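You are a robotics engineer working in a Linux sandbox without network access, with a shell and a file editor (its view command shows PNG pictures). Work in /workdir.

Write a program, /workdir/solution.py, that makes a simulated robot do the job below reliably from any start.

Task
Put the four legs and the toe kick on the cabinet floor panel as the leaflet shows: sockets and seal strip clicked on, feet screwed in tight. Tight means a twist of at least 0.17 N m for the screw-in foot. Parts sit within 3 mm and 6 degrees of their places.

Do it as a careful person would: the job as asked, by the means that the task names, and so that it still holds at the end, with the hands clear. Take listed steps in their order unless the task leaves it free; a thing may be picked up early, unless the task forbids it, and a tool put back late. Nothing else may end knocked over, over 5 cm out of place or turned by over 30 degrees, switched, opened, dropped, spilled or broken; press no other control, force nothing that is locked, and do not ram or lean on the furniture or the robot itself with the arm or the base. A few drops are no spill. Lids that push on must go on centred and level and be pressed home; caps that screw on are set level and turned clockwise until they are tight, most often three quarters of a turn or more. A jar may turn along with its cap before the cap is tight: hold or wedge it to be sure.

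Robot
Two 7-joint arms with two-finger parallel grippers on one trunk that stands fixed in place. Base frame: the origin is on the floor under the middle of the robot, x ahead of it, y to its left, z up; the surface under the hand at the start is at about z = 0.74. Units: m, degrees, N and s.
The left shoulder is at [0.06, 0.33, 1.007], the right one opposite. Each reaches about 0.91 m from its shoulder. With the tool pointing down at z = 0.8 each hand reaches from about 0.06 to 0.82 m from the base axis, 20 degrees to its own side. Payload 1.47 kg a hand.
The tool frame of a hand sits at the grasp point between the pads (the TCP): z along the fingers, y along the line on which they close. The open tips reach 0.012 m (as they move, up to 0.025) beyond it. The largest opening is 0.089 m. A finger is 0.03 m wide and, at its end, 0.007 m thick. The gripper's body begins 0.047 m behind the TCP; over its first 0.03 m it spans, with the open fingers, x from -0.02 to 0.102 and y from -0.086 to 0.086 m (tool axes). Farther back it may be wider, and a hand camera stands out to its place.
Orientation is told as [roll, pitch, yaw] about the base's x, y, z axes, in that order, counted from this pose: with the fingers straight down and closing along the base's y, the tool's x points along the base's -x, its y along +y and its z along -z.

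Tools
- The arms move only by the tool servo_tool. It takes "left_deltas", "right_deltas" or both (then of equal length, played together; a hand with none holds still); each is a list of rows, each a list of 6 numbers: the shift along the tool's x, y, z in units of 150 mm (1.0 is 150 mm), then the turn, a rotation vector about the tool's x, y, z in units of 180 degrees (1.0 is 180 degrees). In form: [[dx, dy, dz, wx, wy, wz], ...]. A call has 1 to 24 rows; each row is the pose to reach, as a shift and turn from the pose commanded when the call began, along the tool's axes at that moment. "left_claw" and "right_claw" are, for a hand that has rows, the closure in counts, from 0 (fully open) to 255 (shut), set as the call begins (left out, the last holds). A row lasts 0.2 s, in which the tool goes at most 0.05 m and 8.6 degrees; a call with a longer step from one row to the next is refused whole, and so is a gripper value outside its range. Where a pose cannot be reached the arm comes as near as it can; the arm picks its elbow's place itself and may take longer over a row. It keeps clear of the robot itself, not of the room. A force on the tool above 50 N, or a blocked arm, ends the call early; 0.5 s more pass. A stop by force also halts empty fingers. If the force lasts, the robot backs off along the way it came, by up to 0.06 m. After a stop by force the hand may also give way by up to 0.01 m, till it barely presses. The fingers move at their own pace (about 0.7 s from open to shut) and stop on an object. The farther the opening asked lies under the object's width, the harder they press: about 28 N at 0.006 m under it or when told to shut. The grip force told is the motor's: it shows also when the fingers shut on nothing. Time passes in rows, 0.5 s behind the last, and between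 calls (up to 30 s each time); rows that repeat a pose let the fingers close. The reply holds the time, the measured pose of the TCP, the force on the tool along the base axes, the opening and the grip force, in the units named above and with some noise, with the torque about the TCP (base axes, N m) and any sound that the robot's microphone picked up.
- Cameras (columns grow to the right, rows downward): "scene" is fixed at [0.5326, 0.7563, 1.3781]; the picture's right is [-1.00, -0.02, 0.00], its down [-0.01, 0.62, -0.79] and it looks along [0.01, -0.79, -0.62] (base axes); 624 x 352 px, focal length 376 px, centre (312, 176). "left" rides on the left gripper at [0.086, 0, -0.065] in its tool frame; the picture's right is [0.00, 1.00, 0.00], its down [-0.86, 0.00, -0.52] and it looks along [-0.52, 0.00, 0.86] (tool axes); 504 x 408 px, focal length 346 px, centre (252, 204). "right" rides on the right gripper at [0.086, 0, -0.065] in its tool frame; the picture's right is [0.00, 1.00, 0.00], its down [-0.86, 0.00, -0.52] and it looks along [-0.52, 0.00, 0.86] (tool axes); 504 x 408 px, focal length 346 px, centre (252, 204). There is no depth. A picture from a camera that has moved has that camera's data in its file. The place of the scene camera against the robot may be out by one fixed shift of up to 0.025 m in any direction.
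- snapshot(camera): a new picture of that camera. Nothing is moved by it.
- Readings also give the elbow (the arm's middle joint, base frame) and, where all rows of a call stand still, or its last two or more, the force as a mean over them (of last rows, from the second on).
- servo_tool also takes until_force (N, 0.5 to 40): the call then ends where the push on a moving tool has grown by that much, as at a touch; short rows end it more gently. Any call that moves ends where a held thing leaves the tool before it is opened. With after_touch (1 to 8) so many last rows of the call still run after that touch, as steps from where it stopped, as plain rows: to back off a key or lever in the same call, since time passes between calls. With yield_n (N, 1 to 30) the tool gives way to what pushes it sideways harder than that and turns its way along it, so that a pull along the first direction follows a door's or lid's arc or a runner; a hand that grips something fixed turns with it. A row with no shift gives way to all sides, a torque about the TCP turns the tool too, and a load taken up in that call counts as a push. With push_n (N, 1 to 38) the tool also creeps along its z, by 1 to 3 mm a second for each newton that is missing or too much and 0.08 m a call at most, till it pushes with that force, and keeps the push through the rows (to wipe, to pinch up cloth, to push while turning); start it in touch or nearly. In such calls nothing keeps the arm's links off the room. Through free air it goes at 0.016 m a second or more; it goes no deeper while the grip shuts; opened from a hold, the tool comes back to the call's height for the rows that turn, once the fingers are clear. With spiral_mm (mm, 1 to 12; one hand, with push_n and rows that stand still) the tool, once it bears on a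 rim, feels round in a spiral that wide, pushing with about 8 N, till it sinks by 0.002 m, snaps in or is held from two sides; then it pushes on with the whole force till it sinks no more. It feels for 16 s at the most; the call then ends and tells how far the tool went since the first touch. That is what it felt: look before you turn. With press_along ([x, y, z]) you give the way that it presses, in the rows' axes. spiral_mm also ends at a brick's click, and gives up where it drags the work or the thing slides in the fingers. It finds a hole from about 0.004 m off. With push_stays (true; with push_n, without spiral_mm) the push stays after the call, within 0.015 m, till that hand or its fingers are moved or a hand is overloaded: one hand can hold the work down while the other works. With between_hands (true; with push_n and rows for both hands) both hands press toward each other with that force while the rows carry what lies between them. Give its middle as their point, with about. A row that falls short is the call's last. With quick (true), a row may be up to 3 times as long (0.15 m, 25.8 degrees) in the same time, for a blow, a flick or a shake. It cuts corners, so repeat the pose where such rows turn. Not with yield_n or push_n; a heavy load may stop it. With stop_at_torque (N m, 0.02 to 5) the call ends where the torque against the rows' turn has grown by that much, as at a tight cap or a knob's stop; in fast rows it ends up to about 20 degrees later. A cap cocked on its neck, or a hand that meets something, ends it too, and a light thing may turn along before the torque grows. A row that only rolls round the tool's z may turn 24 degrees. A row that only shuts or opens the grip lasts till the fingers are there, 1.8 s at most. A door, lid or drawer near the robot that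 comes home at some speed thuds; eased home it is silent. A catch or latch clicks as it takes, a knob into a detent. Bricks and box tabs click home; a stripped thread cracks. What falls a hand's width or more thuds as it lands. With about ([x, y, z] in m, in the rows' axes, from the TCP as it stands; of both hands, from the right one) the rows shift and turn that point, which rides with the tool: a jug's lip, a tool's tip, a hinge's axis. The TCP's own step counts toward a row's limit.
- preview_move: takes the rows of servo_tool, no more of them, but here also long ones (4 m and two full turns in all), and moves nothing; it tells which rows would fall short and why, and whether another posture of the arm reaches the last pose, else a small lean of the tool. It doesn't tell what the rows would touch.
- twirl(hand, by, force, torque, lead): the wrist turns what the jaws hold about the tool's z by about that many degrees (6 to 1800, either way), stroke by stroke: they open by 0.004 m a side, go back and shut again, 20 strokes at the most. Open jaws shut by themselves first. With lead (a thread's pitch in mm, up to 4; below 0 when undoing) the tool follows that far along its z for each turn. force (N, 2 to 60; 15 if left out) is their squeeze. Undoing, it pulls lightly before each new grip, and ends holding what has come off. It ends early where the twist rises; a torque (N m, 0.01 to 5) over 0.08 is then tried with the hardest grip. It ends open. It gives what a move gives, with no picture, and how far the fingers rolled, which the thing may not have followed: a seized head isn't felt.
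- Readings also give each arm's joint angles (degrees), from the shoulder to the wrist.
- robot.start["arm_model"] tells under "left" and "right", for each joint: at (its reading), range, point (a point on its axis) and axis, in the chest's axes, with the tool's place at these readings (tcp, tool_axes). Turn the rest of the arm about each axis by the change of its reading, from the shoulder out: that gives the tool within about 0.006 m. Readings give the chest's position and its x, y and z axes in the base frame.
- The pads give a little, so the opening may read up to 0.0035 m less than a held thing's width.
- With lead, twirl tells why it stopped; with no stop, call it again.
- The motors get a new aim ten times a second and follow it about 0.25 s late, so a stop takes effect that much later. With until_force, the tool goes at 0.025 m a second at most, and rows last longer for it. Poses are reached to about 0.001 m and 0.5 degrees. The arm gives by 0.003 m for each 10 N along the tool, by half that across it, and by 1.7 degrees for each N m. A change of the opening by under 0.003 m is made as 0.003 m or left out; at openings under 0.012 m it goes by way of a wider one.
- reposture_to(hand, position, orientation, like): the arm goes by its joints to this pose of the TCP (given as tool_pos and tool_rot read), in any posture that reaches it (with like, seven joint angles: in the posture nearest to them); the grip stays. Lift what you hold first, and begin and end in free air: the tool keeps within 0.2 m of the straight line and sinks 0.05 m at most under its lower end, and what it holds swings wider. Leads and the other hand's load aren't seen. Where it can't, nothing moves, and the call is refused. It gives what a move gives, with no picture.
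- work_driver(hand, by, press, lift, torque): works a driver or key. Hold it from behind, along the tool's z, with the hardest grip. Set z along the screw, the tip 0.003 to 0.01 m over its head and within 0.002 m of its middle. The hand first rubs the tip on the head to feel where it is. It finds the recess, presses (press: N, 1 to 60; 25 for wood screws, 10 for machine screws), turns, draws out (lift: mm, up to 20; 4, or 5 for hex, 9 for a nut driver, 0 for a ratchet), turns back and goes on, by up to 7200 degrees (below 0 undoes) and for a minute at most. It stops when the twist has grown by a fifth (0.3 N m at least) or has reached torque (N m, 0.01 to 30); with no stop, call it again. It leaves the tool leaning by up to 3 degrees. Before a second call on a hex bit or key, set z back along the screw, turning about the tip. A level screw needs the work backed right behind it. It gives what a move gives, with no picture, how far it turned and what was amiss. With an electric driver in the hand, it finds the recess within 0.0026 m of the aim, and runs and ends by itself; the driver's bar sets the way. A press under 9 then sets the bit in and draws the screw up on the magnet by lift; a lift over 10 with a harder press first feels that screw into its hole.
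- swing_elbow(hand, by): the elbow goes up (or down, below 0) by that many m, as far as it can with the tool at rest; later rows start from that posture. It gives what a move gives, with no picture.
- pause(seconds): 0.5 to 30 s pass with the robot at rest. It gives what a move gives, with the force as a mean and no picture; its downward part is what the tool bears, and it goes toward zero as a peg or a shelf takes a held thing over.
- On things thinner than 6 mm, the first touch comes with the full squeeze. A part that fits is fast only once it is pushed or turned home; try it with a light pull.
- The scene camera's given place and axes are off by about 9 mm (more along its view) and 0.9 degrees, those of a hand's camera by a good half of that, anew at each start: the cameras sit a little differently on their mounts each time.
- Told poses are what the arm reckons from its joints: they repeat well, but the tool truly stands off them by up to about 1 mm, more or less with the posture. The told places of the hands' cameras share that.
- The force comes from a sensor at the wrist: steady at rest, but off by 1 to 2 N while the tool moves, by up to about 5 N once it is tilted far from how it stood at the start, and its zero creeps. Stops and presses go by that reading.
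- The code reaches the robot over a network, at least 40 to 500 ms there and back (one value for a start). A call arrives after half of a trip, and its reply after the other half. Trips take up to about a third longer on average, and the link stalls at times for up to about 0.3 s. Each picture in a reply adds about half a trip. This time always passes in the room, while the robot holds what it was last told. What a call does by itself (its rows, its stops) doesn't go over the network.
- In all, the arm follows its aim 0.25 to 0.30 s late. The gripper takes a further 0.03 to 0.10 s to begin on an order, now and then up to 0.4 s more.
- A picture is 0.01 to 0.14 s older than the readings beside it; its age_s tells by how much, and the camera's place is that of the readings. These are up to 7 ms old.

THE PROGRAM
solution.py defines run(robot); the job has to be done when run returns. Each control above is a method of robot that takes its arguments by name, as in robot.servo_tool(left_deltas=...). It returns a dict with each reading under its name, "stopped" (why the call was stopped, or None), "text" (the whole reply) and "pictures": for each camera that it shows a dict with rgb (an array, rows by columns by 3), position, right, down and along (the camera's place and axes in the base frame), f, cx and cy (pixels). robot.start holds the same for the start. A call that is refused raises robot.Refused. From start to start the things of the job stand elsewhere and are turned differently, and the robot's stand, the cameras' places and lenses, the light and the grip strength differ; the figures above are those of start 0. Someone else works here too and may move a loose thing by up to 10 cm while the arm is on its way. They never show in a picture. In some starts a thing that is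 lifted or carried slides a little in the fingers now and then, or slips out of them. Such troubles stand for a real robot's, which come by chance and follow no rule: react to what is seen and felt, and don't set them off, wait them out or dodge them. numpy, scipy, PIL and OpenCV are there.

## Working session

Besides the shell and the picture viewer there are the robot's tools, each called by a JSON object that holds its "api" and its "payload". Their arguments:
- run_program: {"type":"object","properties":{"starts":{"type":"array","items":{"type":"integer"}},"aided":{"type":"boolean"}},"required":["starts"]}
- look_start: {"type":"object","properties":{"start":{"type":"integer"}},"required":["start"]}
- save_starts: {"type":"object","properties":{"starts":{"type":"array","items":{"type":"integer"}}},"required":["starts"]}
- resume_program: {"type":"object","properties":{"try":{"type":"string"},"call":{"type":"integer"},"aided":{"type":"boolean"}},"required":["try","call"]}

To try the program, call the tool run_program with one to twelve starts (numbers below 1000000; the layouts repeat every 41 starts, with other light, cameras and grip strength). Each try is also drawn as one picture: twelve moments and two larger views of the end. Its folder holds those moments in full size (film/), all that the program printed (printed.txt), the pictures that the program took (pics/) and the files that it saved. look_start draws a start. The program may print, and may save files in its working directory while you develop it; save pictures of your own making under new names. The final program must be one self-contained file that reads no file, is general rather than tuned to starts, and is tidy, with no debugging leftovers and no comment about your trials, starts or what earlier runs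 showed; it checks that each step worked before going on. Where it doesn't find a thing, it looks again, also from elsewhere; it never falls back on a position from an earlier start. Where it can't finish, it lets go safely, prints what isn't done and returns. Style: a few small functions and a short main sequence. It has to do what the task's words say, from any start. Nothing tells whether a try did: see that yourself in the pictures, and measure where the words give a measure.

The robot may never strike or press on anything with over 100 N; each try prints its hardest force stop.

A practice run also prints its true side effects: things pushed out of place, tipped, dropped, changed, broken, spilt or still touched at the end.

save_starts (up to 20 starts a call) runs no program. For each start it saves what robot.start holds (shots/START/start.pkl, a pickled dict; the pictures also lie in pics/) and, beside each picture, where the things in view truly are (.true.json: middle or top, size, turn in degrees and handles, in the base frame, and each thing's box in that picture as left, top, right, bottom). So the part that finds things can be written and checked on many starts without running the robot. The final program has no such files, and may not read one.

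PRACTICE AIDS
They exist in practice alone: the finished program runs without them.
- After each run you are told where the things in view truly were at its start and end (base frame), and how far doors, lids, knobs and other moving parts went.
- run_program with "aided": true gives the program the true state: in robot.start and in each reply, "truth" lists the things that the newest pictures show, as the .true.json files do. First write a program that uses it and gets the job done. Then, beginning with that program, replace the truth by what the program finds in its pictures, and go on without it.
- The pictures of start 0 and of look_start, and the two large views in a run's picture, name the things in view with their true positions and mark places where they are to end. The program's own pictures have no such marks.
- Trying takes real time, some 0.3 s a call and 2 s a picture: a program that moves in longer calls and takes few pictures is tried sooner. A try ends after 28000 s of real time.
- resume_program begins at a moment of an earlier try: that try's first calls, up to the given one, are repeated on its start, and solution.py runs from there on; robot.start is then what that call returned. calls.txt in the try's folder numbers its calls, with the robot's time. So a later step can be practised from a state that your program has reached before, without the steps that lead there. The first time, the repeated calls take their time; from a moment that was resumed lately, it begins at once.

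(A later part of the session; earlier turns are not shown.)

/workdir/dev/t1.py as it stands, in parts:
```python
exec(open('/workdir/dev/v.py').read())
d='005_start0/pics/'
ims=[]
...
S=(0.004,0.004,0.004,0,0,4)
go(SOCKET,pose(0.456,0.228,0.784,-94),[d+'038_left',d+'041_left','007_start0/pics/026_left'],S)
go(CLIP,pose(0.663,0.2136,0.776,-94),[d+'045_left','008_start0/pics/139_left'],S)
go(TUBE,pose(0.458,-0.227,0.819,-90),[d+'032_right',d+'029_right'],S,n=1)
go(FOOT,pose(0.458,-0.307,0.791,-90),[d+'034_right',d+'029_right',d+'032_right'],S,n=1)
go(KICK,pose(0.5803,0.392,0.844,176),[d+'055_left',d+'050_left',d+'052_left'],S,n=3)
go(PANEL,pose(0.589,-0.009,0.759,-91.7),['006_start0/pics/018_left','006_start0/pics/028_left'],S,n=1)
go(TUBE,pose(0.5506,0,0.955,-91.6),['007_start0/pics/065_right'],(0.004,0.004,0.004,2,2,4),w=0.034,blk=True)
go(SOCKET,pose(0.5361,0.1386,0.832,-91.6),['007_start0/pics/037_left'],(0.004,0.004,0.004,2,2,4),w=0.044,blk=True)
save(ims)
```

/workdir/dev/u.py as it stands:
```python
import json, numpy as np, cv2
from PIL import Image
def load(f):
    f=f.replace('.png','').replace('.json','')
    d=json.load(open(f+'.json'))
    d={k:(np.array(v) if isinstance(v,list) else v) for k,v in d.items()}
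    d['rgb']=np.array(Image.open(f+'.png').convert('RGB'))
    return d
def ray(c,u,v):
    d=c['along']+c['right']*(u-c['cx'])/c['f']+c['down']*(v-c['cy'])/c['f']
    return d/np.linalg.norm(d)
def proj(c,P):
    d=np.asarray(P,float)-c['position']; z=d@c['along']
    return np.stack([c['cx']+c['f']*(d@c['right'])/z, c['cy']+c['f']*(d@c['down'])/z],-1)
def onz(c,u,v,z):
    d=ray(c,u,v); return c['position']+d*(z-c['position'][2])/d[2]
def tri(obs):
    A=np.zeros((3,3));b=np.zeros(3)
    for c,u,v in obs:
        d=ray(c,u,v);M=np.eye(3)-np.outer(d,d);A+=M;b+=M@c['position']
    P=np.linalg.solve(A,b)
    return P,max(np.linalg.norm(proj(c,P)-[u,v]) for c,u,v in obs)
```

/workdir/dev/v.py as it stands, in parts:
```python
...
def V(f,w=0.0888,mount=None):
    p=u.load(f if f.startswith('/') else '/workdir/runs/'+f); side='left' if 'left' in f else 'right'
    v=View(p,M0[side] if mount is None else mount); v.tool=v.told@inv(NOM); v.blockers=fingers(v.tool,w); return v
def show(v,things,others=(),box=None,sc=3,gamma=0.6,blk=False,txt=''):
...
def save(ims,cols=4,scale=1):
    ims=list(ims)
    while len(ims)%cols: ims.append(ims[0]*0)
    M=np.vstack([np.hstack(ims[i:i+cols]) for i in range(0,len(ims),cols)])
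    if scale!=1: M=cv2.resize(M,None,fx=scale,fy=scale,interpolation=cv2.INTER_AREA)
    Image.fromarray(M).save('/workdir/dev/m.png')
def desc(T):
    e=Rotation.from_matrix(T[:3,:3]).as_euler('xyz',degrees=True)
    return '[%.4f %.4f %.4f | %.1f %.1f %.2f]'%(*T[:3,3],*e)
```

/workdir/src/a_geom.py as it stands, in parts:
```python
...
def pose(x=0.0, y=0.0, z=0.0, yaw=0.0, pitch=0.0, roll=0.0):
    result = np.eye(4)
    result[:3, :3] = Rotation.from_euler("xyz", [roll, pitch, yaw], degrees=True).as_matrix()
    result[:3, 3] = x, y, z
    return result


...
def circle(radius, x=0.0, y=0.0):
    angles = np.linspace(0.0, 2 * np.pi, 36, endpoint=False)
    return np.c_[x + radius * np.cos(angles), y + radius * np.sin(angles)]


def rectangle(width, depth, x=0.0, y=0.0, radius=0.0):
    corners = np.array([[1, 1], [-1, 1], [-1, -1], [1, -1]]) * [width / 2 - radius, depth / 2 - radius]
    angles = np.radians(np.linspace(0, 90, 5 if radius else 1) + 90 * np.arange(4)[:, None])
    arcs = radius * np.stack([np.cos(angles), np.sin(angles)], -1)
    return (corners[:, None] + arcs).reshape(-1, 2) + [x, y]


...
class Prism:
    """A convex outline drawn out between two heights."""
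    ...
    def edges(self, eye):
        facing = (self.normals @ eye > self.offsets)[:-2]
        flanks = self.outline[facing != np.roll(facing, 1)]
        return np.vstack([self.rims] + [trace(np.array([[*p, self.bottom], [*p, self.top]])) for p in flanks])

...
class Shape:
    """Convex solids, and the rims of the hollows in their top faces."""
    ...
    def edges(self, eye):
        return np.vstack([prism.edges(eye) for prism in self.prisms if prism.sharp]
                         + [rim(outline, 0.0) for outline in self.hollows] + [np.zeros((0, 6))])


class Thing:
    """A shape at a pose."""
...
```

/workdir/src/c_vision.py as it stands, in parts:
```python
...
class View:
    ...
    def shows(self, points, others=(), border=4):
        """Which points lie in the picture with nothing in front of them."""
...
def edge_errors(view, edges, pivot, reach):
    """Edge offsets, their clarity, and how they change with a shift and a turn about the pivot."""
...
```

View /workdir/dev/m.png

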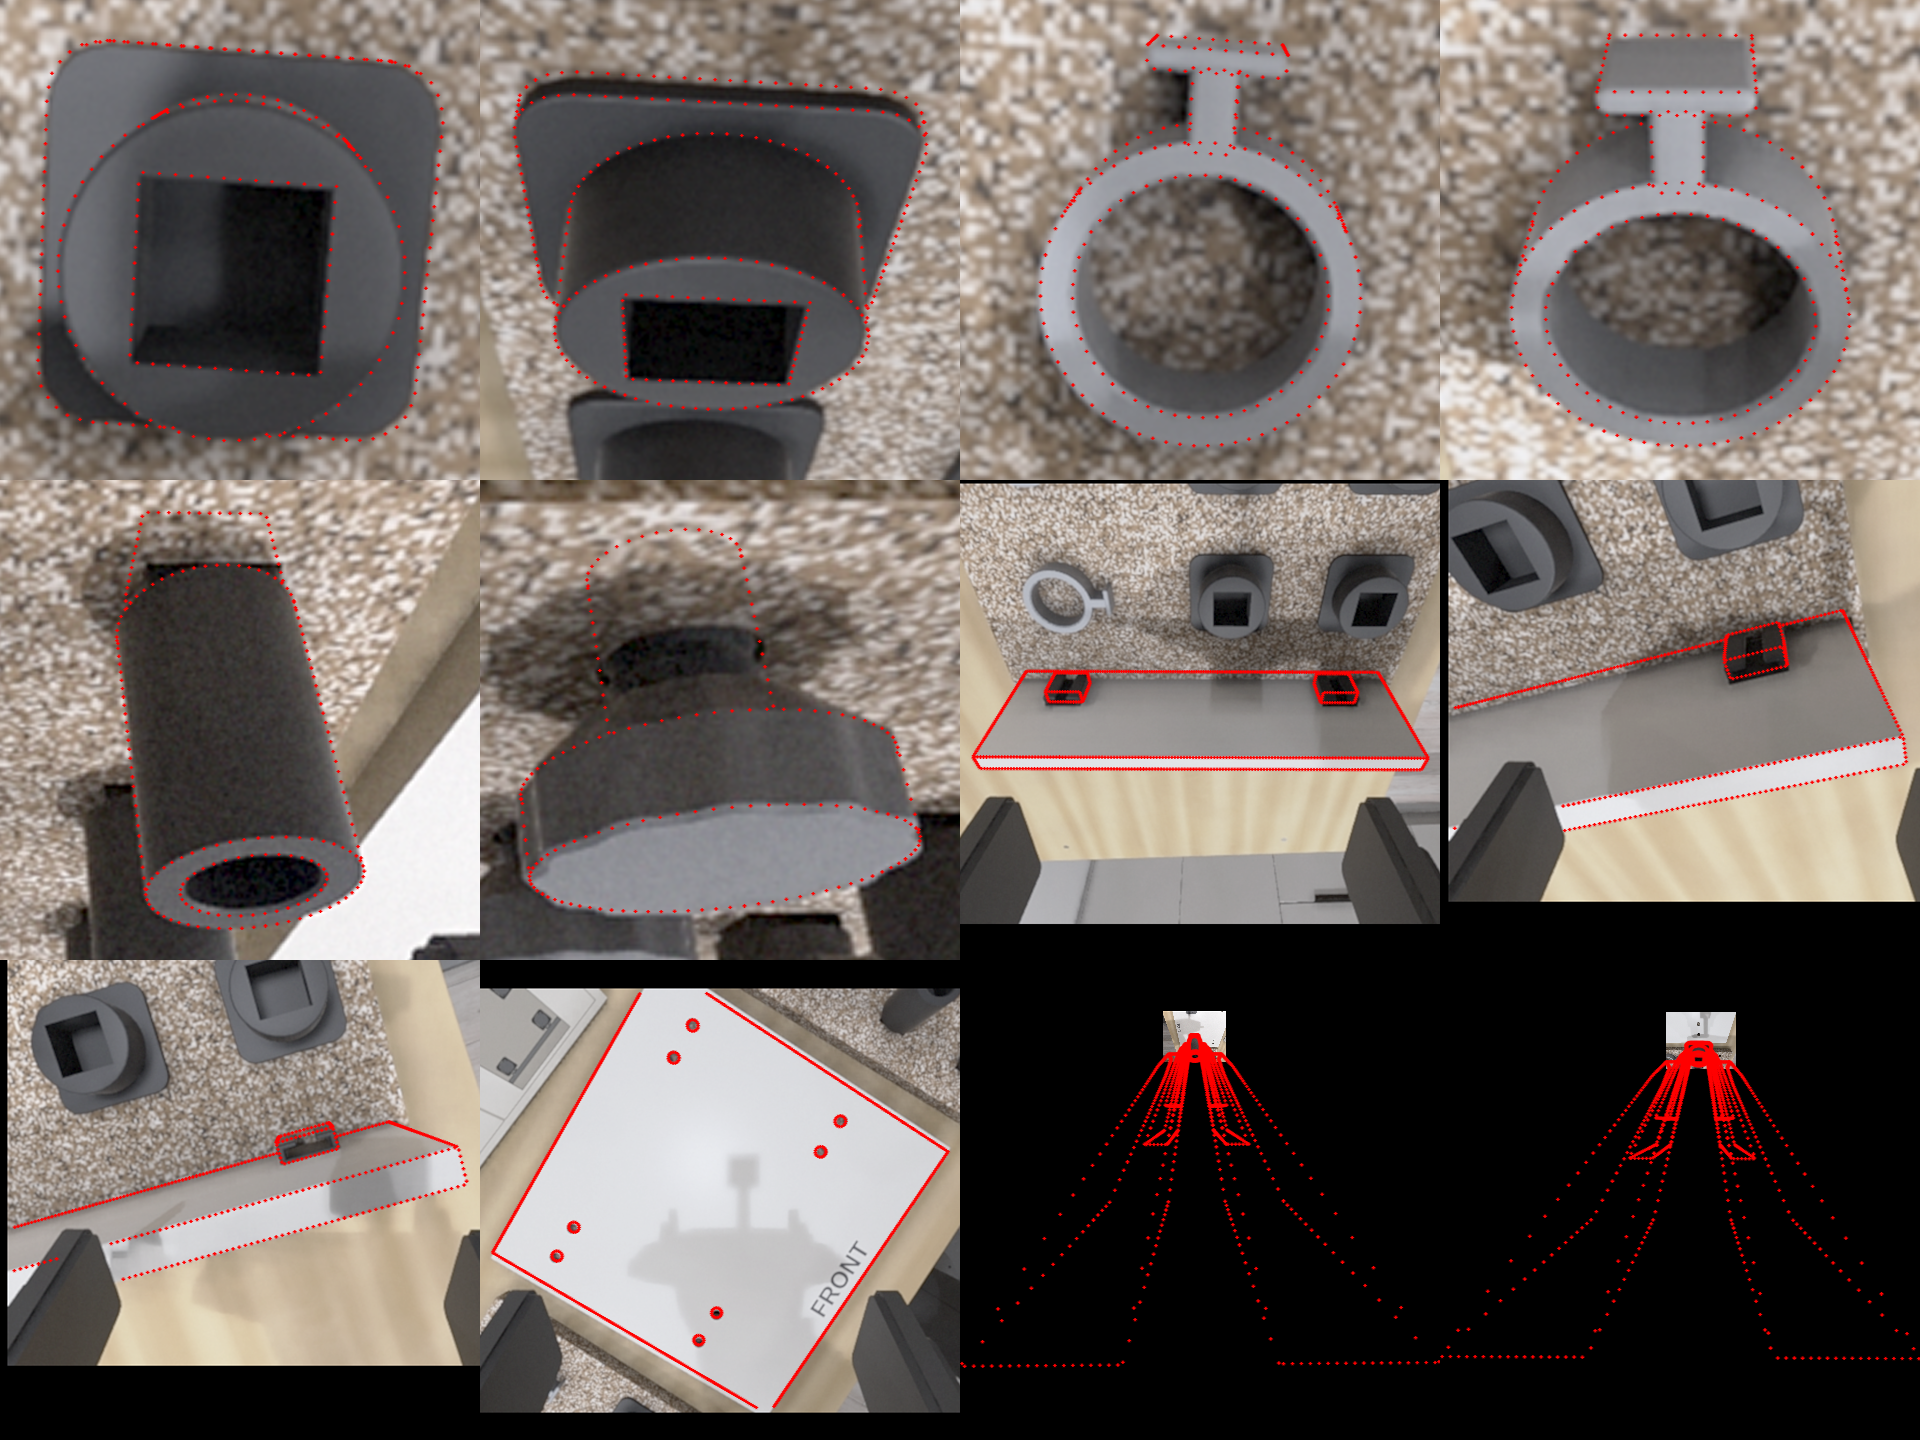

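```bash
cd /workdir; cat > dev/t2.py <<'E'
exec(open('/workdir/dev/v.py').read())
d='005_start0/pics/'
def dims(name,make,x0,groups,step=0.0006):
    """groups: list of (pose, views, slack, others)"""
    x0=np.array(x0,float)
    poses=[g[0] for g in groups]
    def cost(x):
        sh=make(*x); tot=0
        for k,(T,vs,sl,oth) in enumerate(groups):
            T2,s=fit([Thing(sh,poses[k])],vs,sl,oth,reaches=(3,2)); 
            for v in vs:
                t=Thing(sh,T2); e=t.edges(v.eye); e=e[v.shows(e[:,:3],(t,*oth))]
                o,c,_=edge_errors(v,e,T2[:3,3],3); tot+=np.mean(c*np.exp(-(o/0.9)**2))
        return tot
    for k,(T,vs,sl,oth) in enumerate(groups): poses[k]=fit([Thing(make(*x0),T)],vs,sl,oth)[0]
    best=cost(x0)
    for st in (step*2,step,step/3):
        for i in range(len(x0)):
            for sg in (1,-1):
                while True:
                    x=x0.copy();x[i]+=sg*st;c=cost(x)
                    if c>best: best,x0=c,x
                    else: break
    print(name,x0*1000,best)
    out=[]
    for k,(T,vs,sl,oth) in enumerate(groups):
        T2,s=fit([Thing(make(*x0),poses[k])],vs,sl,oth); print('  ',desc(T2),'%.2f'%s)
        out.append(show(vs[0],[Thing(make(*x0),T2)],oth))
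    return out
S=(0.003,0.003,0.003,0,0,3); H=(0.003,0.003,0.003,1,1,3)
tray=[Thing(Shape([Prism(rectangle(2,2),-0.1)]),pose(0.5,0,0.761))]
ims=[]
r7='007_start0/pics/';r8='008_start0/pics/'
ims+=dims('socket',lambda r,f,t,c,h,b:Shape([Prism(circle(r),-t),Prism(rectangle(f,f,radius=c),-b,-t)],[rectangle(h,h)]),[0.022,0.056,0.020,0.008,0.0246,0.024],
 [(pose(0.456,0.228,0.785,-94),[V(d+'041_left'),V(d+'038_left'),V(r7+'026_left')],S,()),(pose(0.5365,0.0975,0.783,-91),[V(r7+'068_right',0.034)],S,()),(pose(0.5365,0.0975,0.783,-91),[V(r7+'049_left',0.0625)],S,()),(pose(0.5364,0.1398,0.8325,-91.6),[V(r7+'037_left',0.044)],H,())])
ims+=dims('tube',lambda r,l,t,b:Shape([Prism(circle(r),-l),Prism(rectangle(t,t),-0.074,-l)],[circle(b)]),[0.017,0.055,0.024,0.0115],
 [(pose(0.4574,-0.227,0.8197,-90),[V(d+'032_right'),V(d+'029_right'),V(r7+'055_right',0.052)],S,tray),(pose(0.5491,0,0.955,-91.6),[V(r7+'065_right',0.034)],H,())])
ims+=dims('clip',lambda r,ri,sw,tw,t0,t1:Shape([Prism(circle(r),-0.016),Prism(rectangle(sw,t0-0.021,y=-(t0+0.021)/2),-0.016),Prism(rectangle(tw,t1-t0,y=-(t0+t1)/2),-0.016)],[circle(ri)]),[0.022,0.0176,0.006,0.018,0.031,0.034],
 [(pose(0.6627,0.2138,0.7773,-94),[V(d+'045_left'),V(r8+'139_left',0.0625)],S,()),(pose(0.5745,0.0975,0.882,-92),[V(r8+'150_left',0.044)],H,())])
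ims+=dims('panel',lambda a,b,r:Shape([Prism(rectangle(a,b),-0.018)],[circle(r,x,y) for x,y,_ in HOLES]),[0.305,0.300,0.0048],
 [(pose(0.589,-0.009,0.759,-91.7),[V('006_start0/pics/%s_left'%k) for k in ('018','028','042','048','036')],S,())])
ims+=dims('kick',lambda t,hw,hd,z0,z1,hx:Shape([Prism(rectangle(0.3,t),-0.096)]+[Prism(rectangle(hw,hd,x,t/2+hd/2),-z0,-z1) for x in (-hx,hx)]),[0.012,0.026,0.010,0.078,0.050,0.105],
 [(pose(0.5797,0.3916,0.845,176),[V(d+'050_left'),V(d+'055_left'),V(d+'052_left')],S,tray)])
v=V(d+'050_left'); ims.append(show(v,[Thing(KICK,pose(0.5797,0.3916,0.845,176))],box=(262,200,50),gamma=0.4))
v=V(d+'034_right'); ims.append(show(v,[Thing(STRIP,pose(0.575,-0.39,0.781,0))],box=(200,190,50),gamma=0.4))
v=V(r7+'037_left',0.044); ims.append(show(v,[Thing(SOCKET,pose(0.5364,0.1398,0.8325,-91.6))],box=(240,300,150),blk=True,gamma=0.4))
v=V(r8+'175_right',0.05); ims.append(show(v,[Thing(FOOT,pose(0.549,0,0.9415,-91.6))],box=(240,300,120),gamma=0.5))
v=V(d+'034_right'); ims.append(show(v,[Thing(FOOT,pose(0.4575,-0.3066,0.7912,-91.6))],gamma=0.5))
v=V(r7+'026_left',0.0625); ims.append(show(v,[Thing(SOCKET,pose(0.456,0.228,0.785,-94))],box=(240,300,180),blk=True,gamma=0.4))
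save(ims,4,0.85)
E
time python3 dev/t2.py
```

```text
socket [21.8 55.6 20.2  8.8 24.2 23.4] 4.217139879489284
   [0.4561 0.2281 0.7853 | 0.0 -0.0 -94.10] 0.86
   [0.5351 0.0970 0.7826 | -0.0 0.0 -91.50] 0.84
   [0.5358 0.0976 0.7828 | -0.0 -0.0 -91.40] 0.84
   [0.5363 0.1387 0.8333 | -0.1 -0.9 -91.37] 0.76
tube [16.8 55.4 23.2 11.5] 2.6393847295365043
   [0.4571 -0.2270 0.8200 | 0.0 0.0 -90.17] 0.79
   [0.5491 0.0007 0.9557 | -0.9 0.0 -90.94] 0.78
clip [22.2 17.4  6.  17.8 31.  34. ] 1.6872768369395184
   [0.6628 0.2138 0.7766 | 0.0 -0.0 -94.20] 0.69
   [0.5748 0.0973 0.8814 | 1.4 -0.3 -91.66] 0.66
panel [305.2 299.4   4.6] 4.380474478658088
   [0.5890 -0.0081 0.7596 | -0.0 0.0 -91.75] 0.97
kick [ 12.6  25.6   8.8  81.   50.8 105. ] 2.2476324388027686
   [0.5798 0.3917 0.8450 | -0.0 -0.0 175.98] 0.85
real	0m12.027s
user	0m11.997s
sys	0m0.152s
```

View /workdir/dev/m.png

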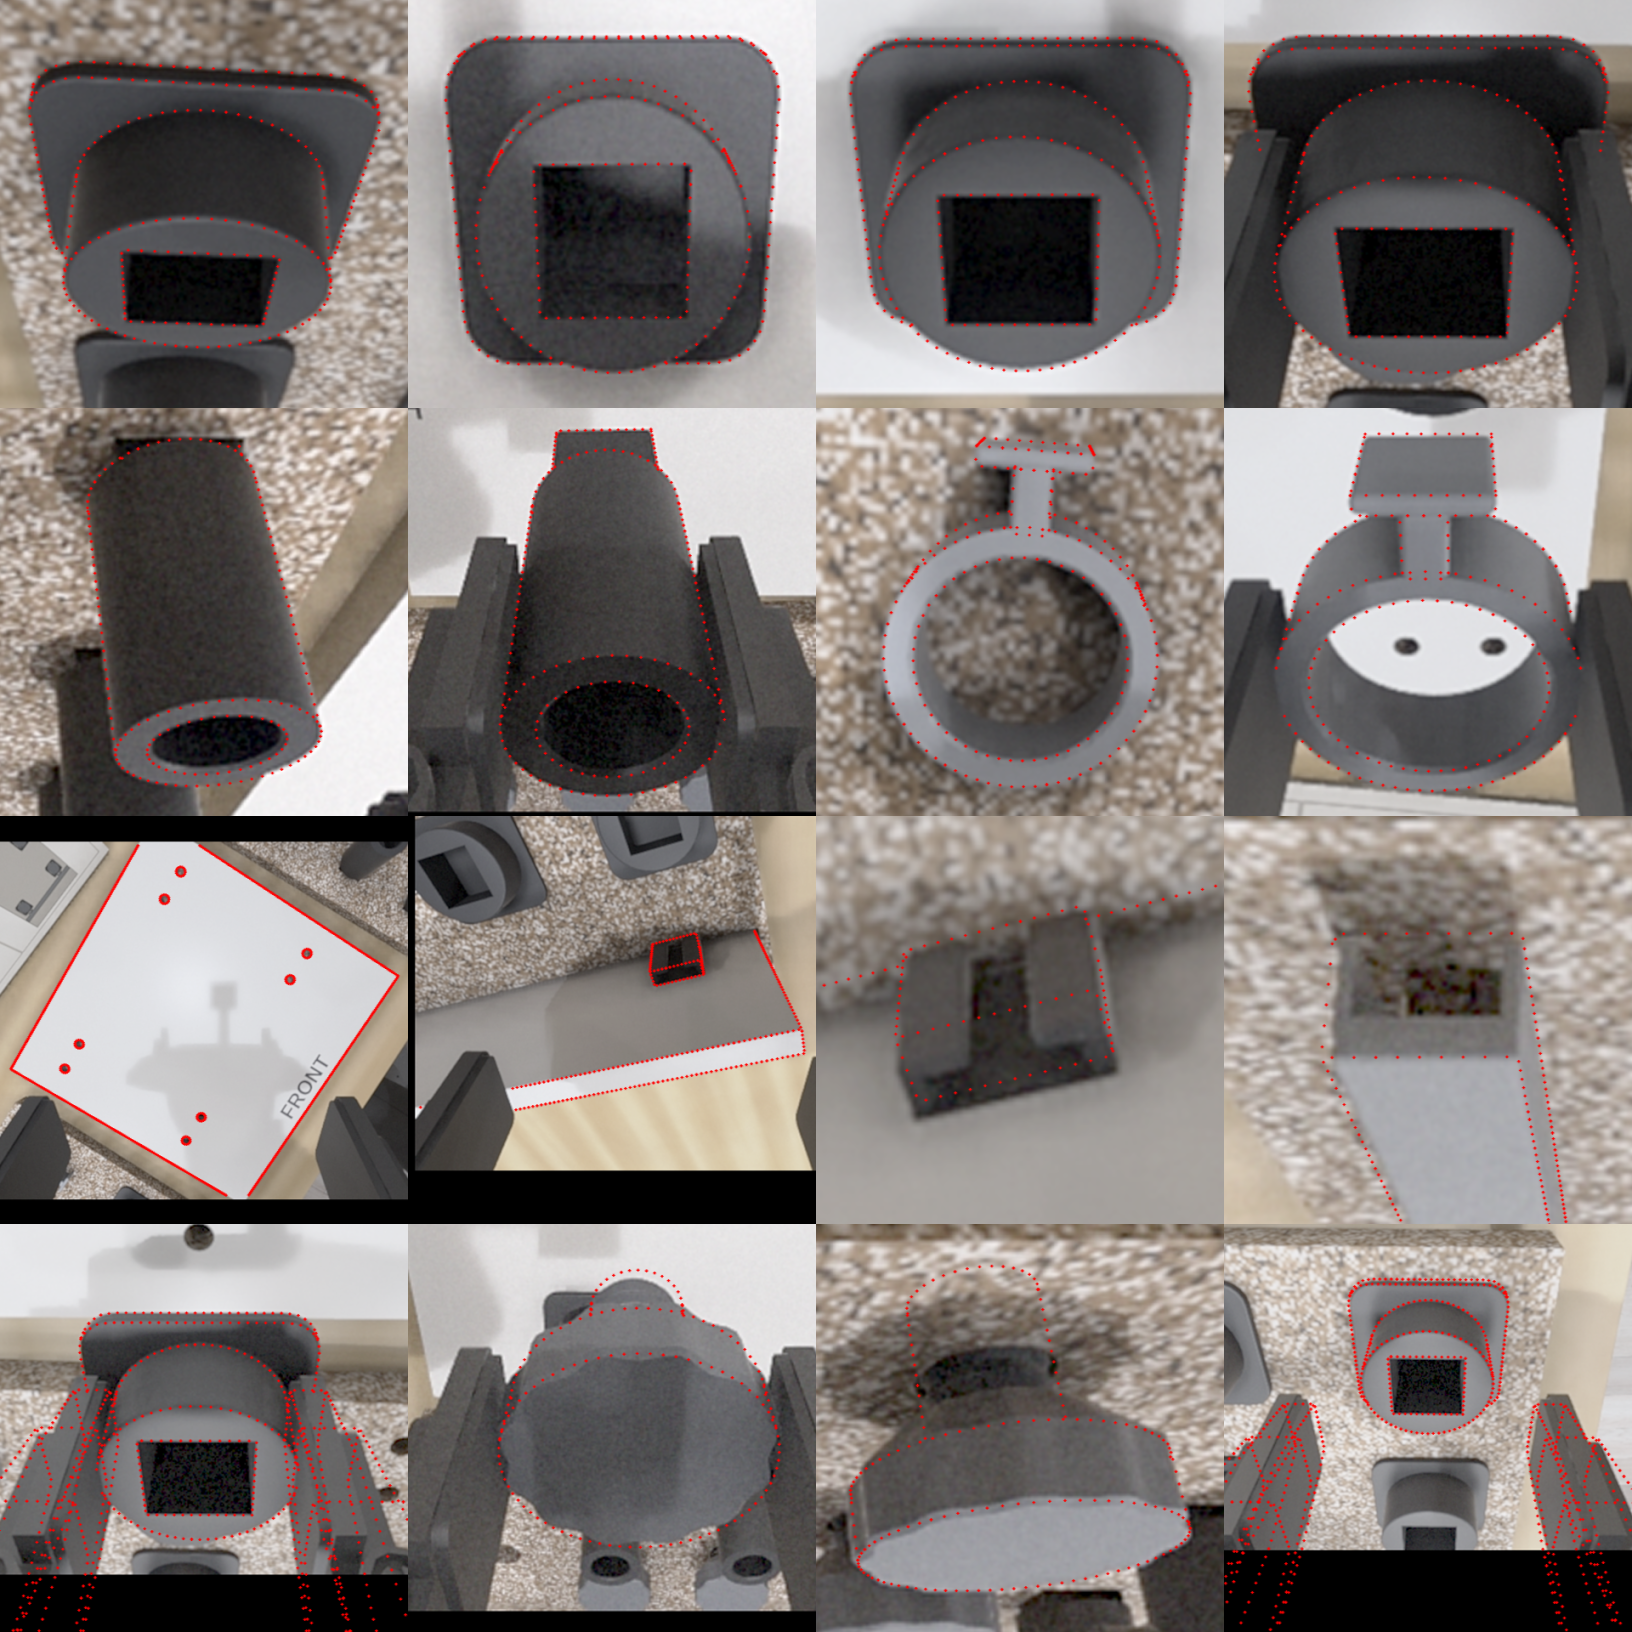

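```bash
cd /workdir; ls; ls src dev; cat src/a_geom.py
```

```text
dev
pics
runs
shots
solution.py
src
start0
dev:
ba.py
exp_common.py
lg.sh
lib0.py
lib1.py
m.png
mont.py
proxy.py
t1.py
t2.py
tile.py
u.py
v.py

src:
a_geom.py
b_models.py
c_vision.py
"""Assemble the cabinet base: sockets, tubes, clips, feet, toe kick and seal strip.

Each hand calibrates its camera on the holes of the floor panel.  Parts are
found by their outlines and measured by fitting edge models to the pictures,
before the grasp, in the fingers and once more when they are in place.
"""
import itertools

import cv2
import numpy as np
from scipy import ndimage
from scipy.optimize import least_squares
from scipy.spatial.transform import Rotation

inv = np.linalg.inv


class Trouble(Exception):
    """A step did not work; the message says what was seen or felt."""


# ---------------------------------------------------------------- poses

def pose(x=0.0, y=0.0, z=0.0, yaw=0.0, pitch=0.0, roll=0.0):
    result = np.eye(4)
    result[:3, :3] = Rotation.from_euler("xyz", [roll, pitch, yaw], degrees=True).as_matrix()
    result[:3, 3] = x, y, z
    return result


def twist(shift, turn):
    """The pose made of a shift and a rotation vector."""
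    result = pose(*shift)
    result[:3, :3] = Rotation.from_rotvec(turn).as_matrix()
    return result


def apply(frame, points):
    return np.asarray(points, float) @ frame[:3, :3].T + frame[:3, 3]


def turn_of(frame):
    return Rotation.from_matrix(frame[:3, :3]).as_rotvec()


def yaw_of(frame):
    return np.degrees(np.arctan2(frame[1, 0], frame[0, 0]))


def tilt_of(frame):
    return np.degrees(np.arccos(np.clip(frame[2, 2], -1.0, 1.0)))


def distance(a, b):
    return np.linalg.norm(a[:3, 3] - b[:3, 3])


def wrap(angle, period=360.0):
    return (angle + period / 2) % period - period / 2


def unit(vectors):
    return vectors / np.maximum(np.linalg.norm(vectors, axis=-1, keepdims=True), 1e-12)


DOWN = pose(pitch=180.0)


# ---------------------------------------------------------------- shapes

def circle(radius, x=0.0, y=0.0):
    angles = np.linspace(0.0, 2 * np.pi, 36, endpoint=False)
    return np.c_[x + radius * np.cos(angles), y + radius * np.sin(angles)]


def rectangle(width, depth, x=0.0, y=0.0, radius=0.0):
    corners = np.array([[1, 1], [-1, 1], [-1, -1], [1, -1]]) * [width / 2 - radius, depth / 2 - radius]
    angles = np.radians(np.linspace(0, 90, 5 if radius else 1) + 90 * np.arange(4)[:, None])
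    arcs = radius * np.stack([np.cos(angles), np.sin(angles)], -1)
    return (corners[:, None] + arcs).reshape(-1, 2) + [x, y]


def trace(corners, spacing=0.002):
    """Evenly spaced points along a line through the corners, and its direction there."""
    legs = np.diff(corners, axis=0)
    run = np.r_[0.0, np.cumsum(np.linalg.norm(legs, axis=1))]
    count = max(1, round(run[-1] / spacing))
    at = (np.arange(count) + 0.5) * run[-1] / count
    leg = np.searchsorted(run, at) - 1
    directions = unit(legs[leg])
    return np.c_[corners[leg] + directions * (at - run[leg])[:, None], directions]


def rim(outline, z):
    return trace(np.c_[np.vstack([outline, outline[:1]]), np.full(len(outline) + 1, z)])


class Prism:
    """A convex outline drawn out between two heights."""

    def __init__(self, outline, bottom, top=0.0, sharp=True):
        self.outline, self.bottom, self.top, self.sharp = outline, bottom, top, sharp
        sides = unit(np.roll(outline, -1, axis=0) - outline) @ [[0, -1, 0], [1, 0, 0]]
        self.normals = np.vstack([sides, [0, 0, 1], [0, 0, -1]])
        self.offsets = np.r_[(sides[:, :2] * outline).sum(1), top, -bottom]
        self.corners = np.vstack([np.c_[outline, np.full(len(outline), z)] for z in (bottom, top)])
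        self.rims = np.vstack([rim(outline, top), rim(outline, bottom)])

    def edges(self, eye):
        facing = (self.normals @ eye > self.offsets)[:-2]
        flanks = self.outline[facing != np.roll(facing, 1)]
        return np.vstack([self.rims] + [trace(np.array([[*p, self.bottom], [*p, self.top]])) for p in flanks])

    def hides(self, points, eye):
        room = self.offsets - 0.0003 - points @ self.normals.T
        rate = (eye - points) @ self.normals.T
        at = room / np.where(np.abs(rate) < 1e-12, 1e-12, rate)
        enter = np.where(rate <= -1e-12, at, 0.0).max(1)
        leave = np.where(rate > -1e-12, at, 1.0).min(1)
        return np.maximum(enter, 0.0) < leave

    def gap(self, points):
        return (points @ self.normals.T - self.offsets).max(1).min()


class Shape:
    """Convex solids, and the rims of the hollows in their top faces."""

    def __init__(self, prisms, hollows=()):
        self.prisms, self.hollows = prisms, hollows
        self.corners = np.vstack([prism.corners for prism in prisms])

    def edges(self, eye):
        return np.vstack([prism.edges(eye) for prism in self.prisms if prism.sharp]
                         + [rim(outline, 0.0) for outline in self.hollows] + [np.zeros((0, 6))])


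class Thing:
    """A shape at a pose."""

    def __init__(self, shape, frame):
        self.shape, self.pose = shape, frame

    def edges(self, eye):
        edges = self.shape.edges(apply(inv(self.pose), eye))
        return np.c_[apply(self.pose, edges[:, :3]), edges[:, 3:] @ self.pose[:3, :3].T]

    def hides(self, points, eye):
        back = inv(self.pose)
        points, eye = apply(back, points), apply(back, eye)
        return np.any([prism.hides(points, eye) for prism in self.shape.prisms], axis=0)

    def gap(self, points):
        points = apply(inv(self.pose), points)
        return min(prism.gap(points) for prism in self.shape.prisms)

    def heights(self):
        z = apply(self.pose, self.shape.corners)[:, 2]
        return z.min(), z.max()
```

```bash
cd /workdir; cat src/b_models.py src/c_vision.py
```

```text
# ---------------------------------------------------------------- the parts
# Every part has its origin in the middle of its top face.  The panel's front is toward its -y.

LEGS = [(x, y) for y in (-0.055, 0.100) for x in (-0.105, 0.105)]
HOLES = np.array([(x + peg, y, 0.0) for x, y in LEGS for peg in (-0.016, 0.016)])
PANEL = Shape([Prism(rectangle(0.300, 0.305), -0.018)], [circle(0.0048, x, y) for x, y, _ in HOLES])

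SOCKET = Shape([Prism(circle(0.022), -0.020), Prism(rectangle(0.056, 0.056, radius=0.008), -0.024, -0.020)]
               + [Prism(circle(0.0045, x), -0.035, -0.024, sharp=False) for x in (-0.016, 0.016)],
               [rectangle(0.0246, 0.0246)])
TUBE = Shape([Prism(circle(0.017), -0.055), Prism(rectangle(0.024, 0.024), -0.074, -0.055)], [circle(0.0115)])
CLIP = Shape([Prism(circle(0.022), -0.016), Prism(rectangle(0.006, 0.011, y=-0.026), -0.016),
              Prism(rectangle(0.018, 0.003, y=-0.0325), -0.016)], [circle(0.0176)])
FOOT = Shape([Prism(circle(0.0243), -0.012), Prism(circle(0.011), -0.046, -0.012)])
KICK = Shape([Prism(rectangle(0.300, 0.012), -0.096)]
             + [Prism(rectangle(0.026, 0.010, x, 0.011), -0.080, -0.056) for x in (-0.105, 0.105)])
STRIP = Shape([Prism(rectangle(0.300, 0.018), -0.013)])


def fingertip(opening):
    """How far the fingertips reach beyond the TCP; the fingers swing on 55 mm links."""
    return np.sqrt(0.055 ** 2 - (opening / 2 - 0.009) ** 2) - 0.030


def fingers(tool, opening):
    """The two fingers as things that get in the camera's way."""
    tip = fingertip(opening)
    pad = np.array([[0.009, tip], [-0.009, tip], [-0.016, tip - 0.025], [-0.016, -0.06],
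                    [0.016, -0.06], [0.016, tip - 0.025]])
    shape = Shape([Prism(pad, opening / 2 - 0.0005, opening / 2 + 0.008),
                   Prism(pad - [0.0, 0.012], opening / 2, opening / 2 + 0.013),
                   Prism(pad - [0.0, 0.030], opening / 2, opening / 2 + 0.035)])
    return [Thing(shape, tool @ pose(yaw=yaw, roll=90.0)) for yaw in (0.0, 180.0)]


# ---------------------------------------------------------------- measuring in pictures

def camera_pose(picture):
    frame = pose(*picture["position"])
    axes = np.column_stack([picture["right"], picture["down"], picture["along"]])
    frame[:3, :3] = Rotation.from_matrix(axes).as_matrix()
    return frame


class View:
    """A picture with the pose of its camera, and the things in the hand that block the view."""

    def __init__(self, picture, mount, blockers=()):
        self.rgb = picture["rgb"].astype(np.float32)
        self.smooth = cv2.GaussianBlur(self.rgb, (0, 0), 0.7)
        self.told = camera_pose(picture)
        self.pose = self.told @ mount
        self.focal = picture["f"]
        self.centre = np.array([picture["cx"], picture["cy"]]) - 0.5
        self.blockers = list(blockers)

    @property
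    def eye(self):
        return self.pose[:3, 3]

    def project(self, points):
        local = apply(inv(self.pose), points)
        return self.centre + self.focal * local[..., :2] / np.maximum(local[..., 2:], 1e-3)

    def on_level(self, pixels, z):
        rays = np.c_[(pixels - self.centre) / self.focal, np.ones(len(pixels))] @ self.pose[:3, :3].T
        return self.eye + rays * (z - self.eye[2]) / rays[:, 2:]

    def shows(self, points, others=(), border=4):
        """Which points lie in the picture with nothing in front of them."""
        pixels = self.project(points)
        seen = ((pixels > border) & (pixels < np.array(self.rgb.shape[1::-1]) - 1 - border)).all(1)
        for thing in (*self.blockers, *others):
            if seen.any():
                seen[seen] = ~thing.hides(points[seen], self.eye)
        return seen


def sample(image, pixels):
    pixels = pixels.astype(np.float32)
    rows = pixels.reshape(len(pixels), -1, 2)
    values = cv2.remap(image, rows[..., 0], rows[..., 1], cv2.INTER_LINEAR, borderMode=cv2.BORDER_REPLICATE)
    return values.reshape(pixels.shape[:-1] + image.shape[2:])


def seek_edges(view, pixels, along, reach):
    """Look across each expected edge: how far off the real one lies (px), and how clear it is (0 to 1)."""
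    across = along @ [[0, 1], [-1, 0]]
    steps = np.arange(-reach - 3.0, reach + 3.1, 0.5)
    patch = sample(view.smooth, pixels[:, None, None] + steps[:, None, None] * across[:, None, None]
                   + np.linspace(-4, 4, 5)[:, None] * along[:, None, None])
    profile = patch.mean(2)
    slope = np.linalg.norm(profile[:, 2:] - profile[:, :-2], axis=2)[:, 4:-4]
    grain = ndimage.uniform_filter1d(np.linalg.norm(patch.std(2), axis=2), 3, axis=1)
    calm_side = np.minimum(grain[:, :-10], grain[:, 10:])
    clarity = slope / (2.0 + calm_side + 0.01 * profile[:, 5:-5].sum(2))
    peaks = (slope[:, 1:-1] >= slope[:, :-2]) & (slope[:, 1:-1] > slope[:, 2:])
    merit = peaks * np.minimum(clarity[:, 1:-1], 4.0) / (1 + (steps[6:-6] / reach) ** 2)
    best, rows = merit.argmax(1) + 1, np.arange(len(pixels))
    before, peak, after = (slope[rows, best + k] for k in (-1, 0, 1))
    offset = steps[best + 5] + np.clip(0.25 * (after - before) / (2 * peak - before - after + 1e-6), -0.25, 0.25)
    return offset, np.clip(clarity[rows, best] - 0.5, 0.0, 1.0) * peaks[rows, best - 1]


def edge_errors(view, edges, pivot, reach):
    """Edge offsets, their clarity, and how they change with a shift and a turn about the pivot."""
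    points = edges[:, :3]
    pixels = view.project(points)
    along = unit(view.project(points + 1e-4 * edges[:, 3:]) - pixels)
    offset, clarity = seek_edges(view, pixels, along, reach)
    across = along @ [[0, 1], [-1, 0]]
    by_shift = np.stack([((view.project(points + 1e-5 * axis) - pixels) * across).sum(1) / 1e-5
                         for axis in np.eye(3)], 1)
    return offset, clarity, np.c_[by_shift, np.cross(points - pivot, by_shift)]


def fit(things, views, slack, others=(), reaches=(8, 5, 3, 2, 2)):
    """Move the things together till their edges lie on those in the pictures.

    slack is how far they may be off: (x, y, z) in m and (roll, pitch, yaw) in degrees.
    Returns the first thing's new pose and the share of the visible edges that was found.
    """
    pivot = things[0].pose[:3, 3]
    prior = np.diag(np.maximum(np.r_[slack[:3], np.radians(slack[3:])], 1e-6) ** -2.0)
    seen = []
    for view in views:
        edges = np.vstack([thing.edges(view.eye) for thing in things])
        edges = edges[view.shows(edges[:, :3], (*things, *others))]
        if len(edges):
            seen.append((view, edges))
    if sum(len(edges) for _, edges in seen) < 20:
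        return things[0].pose, 0.0
    change, motion = np.zeros(6), np.eye(4)
    for reach in reaches:
        found = [edge_errors(view, np.c_[apply(motion, edges[:, :3]), edges[:, 3:] @ motion[:3, :3].T],
                             pivot + change[:3], reach) for view, edges in seen]
        offset, clarity, rates = (np.concatenate(column) for column in zip(*found))
        step = np.zeros(6)
        for spread in reach * np.array([1.0, 0.6, 0.4, 0.3, 0.3]):
            weighted = rates.T * 0.25 * clarity / (1 + ((offset - rates @ step) / spread) ** 2) ** 2
            step = np.linalg.solve(weighted @ rates + prior, weighted @ offset - prior @ change)
        change += step
        motion = twist(pivot + change[:3], change[3:]) @ pose(*-pivot)
    support = np.mean(clarity * (np.abs(offset - rates @ step) < 1.0))
    return motion @ things[0].pose, support
```

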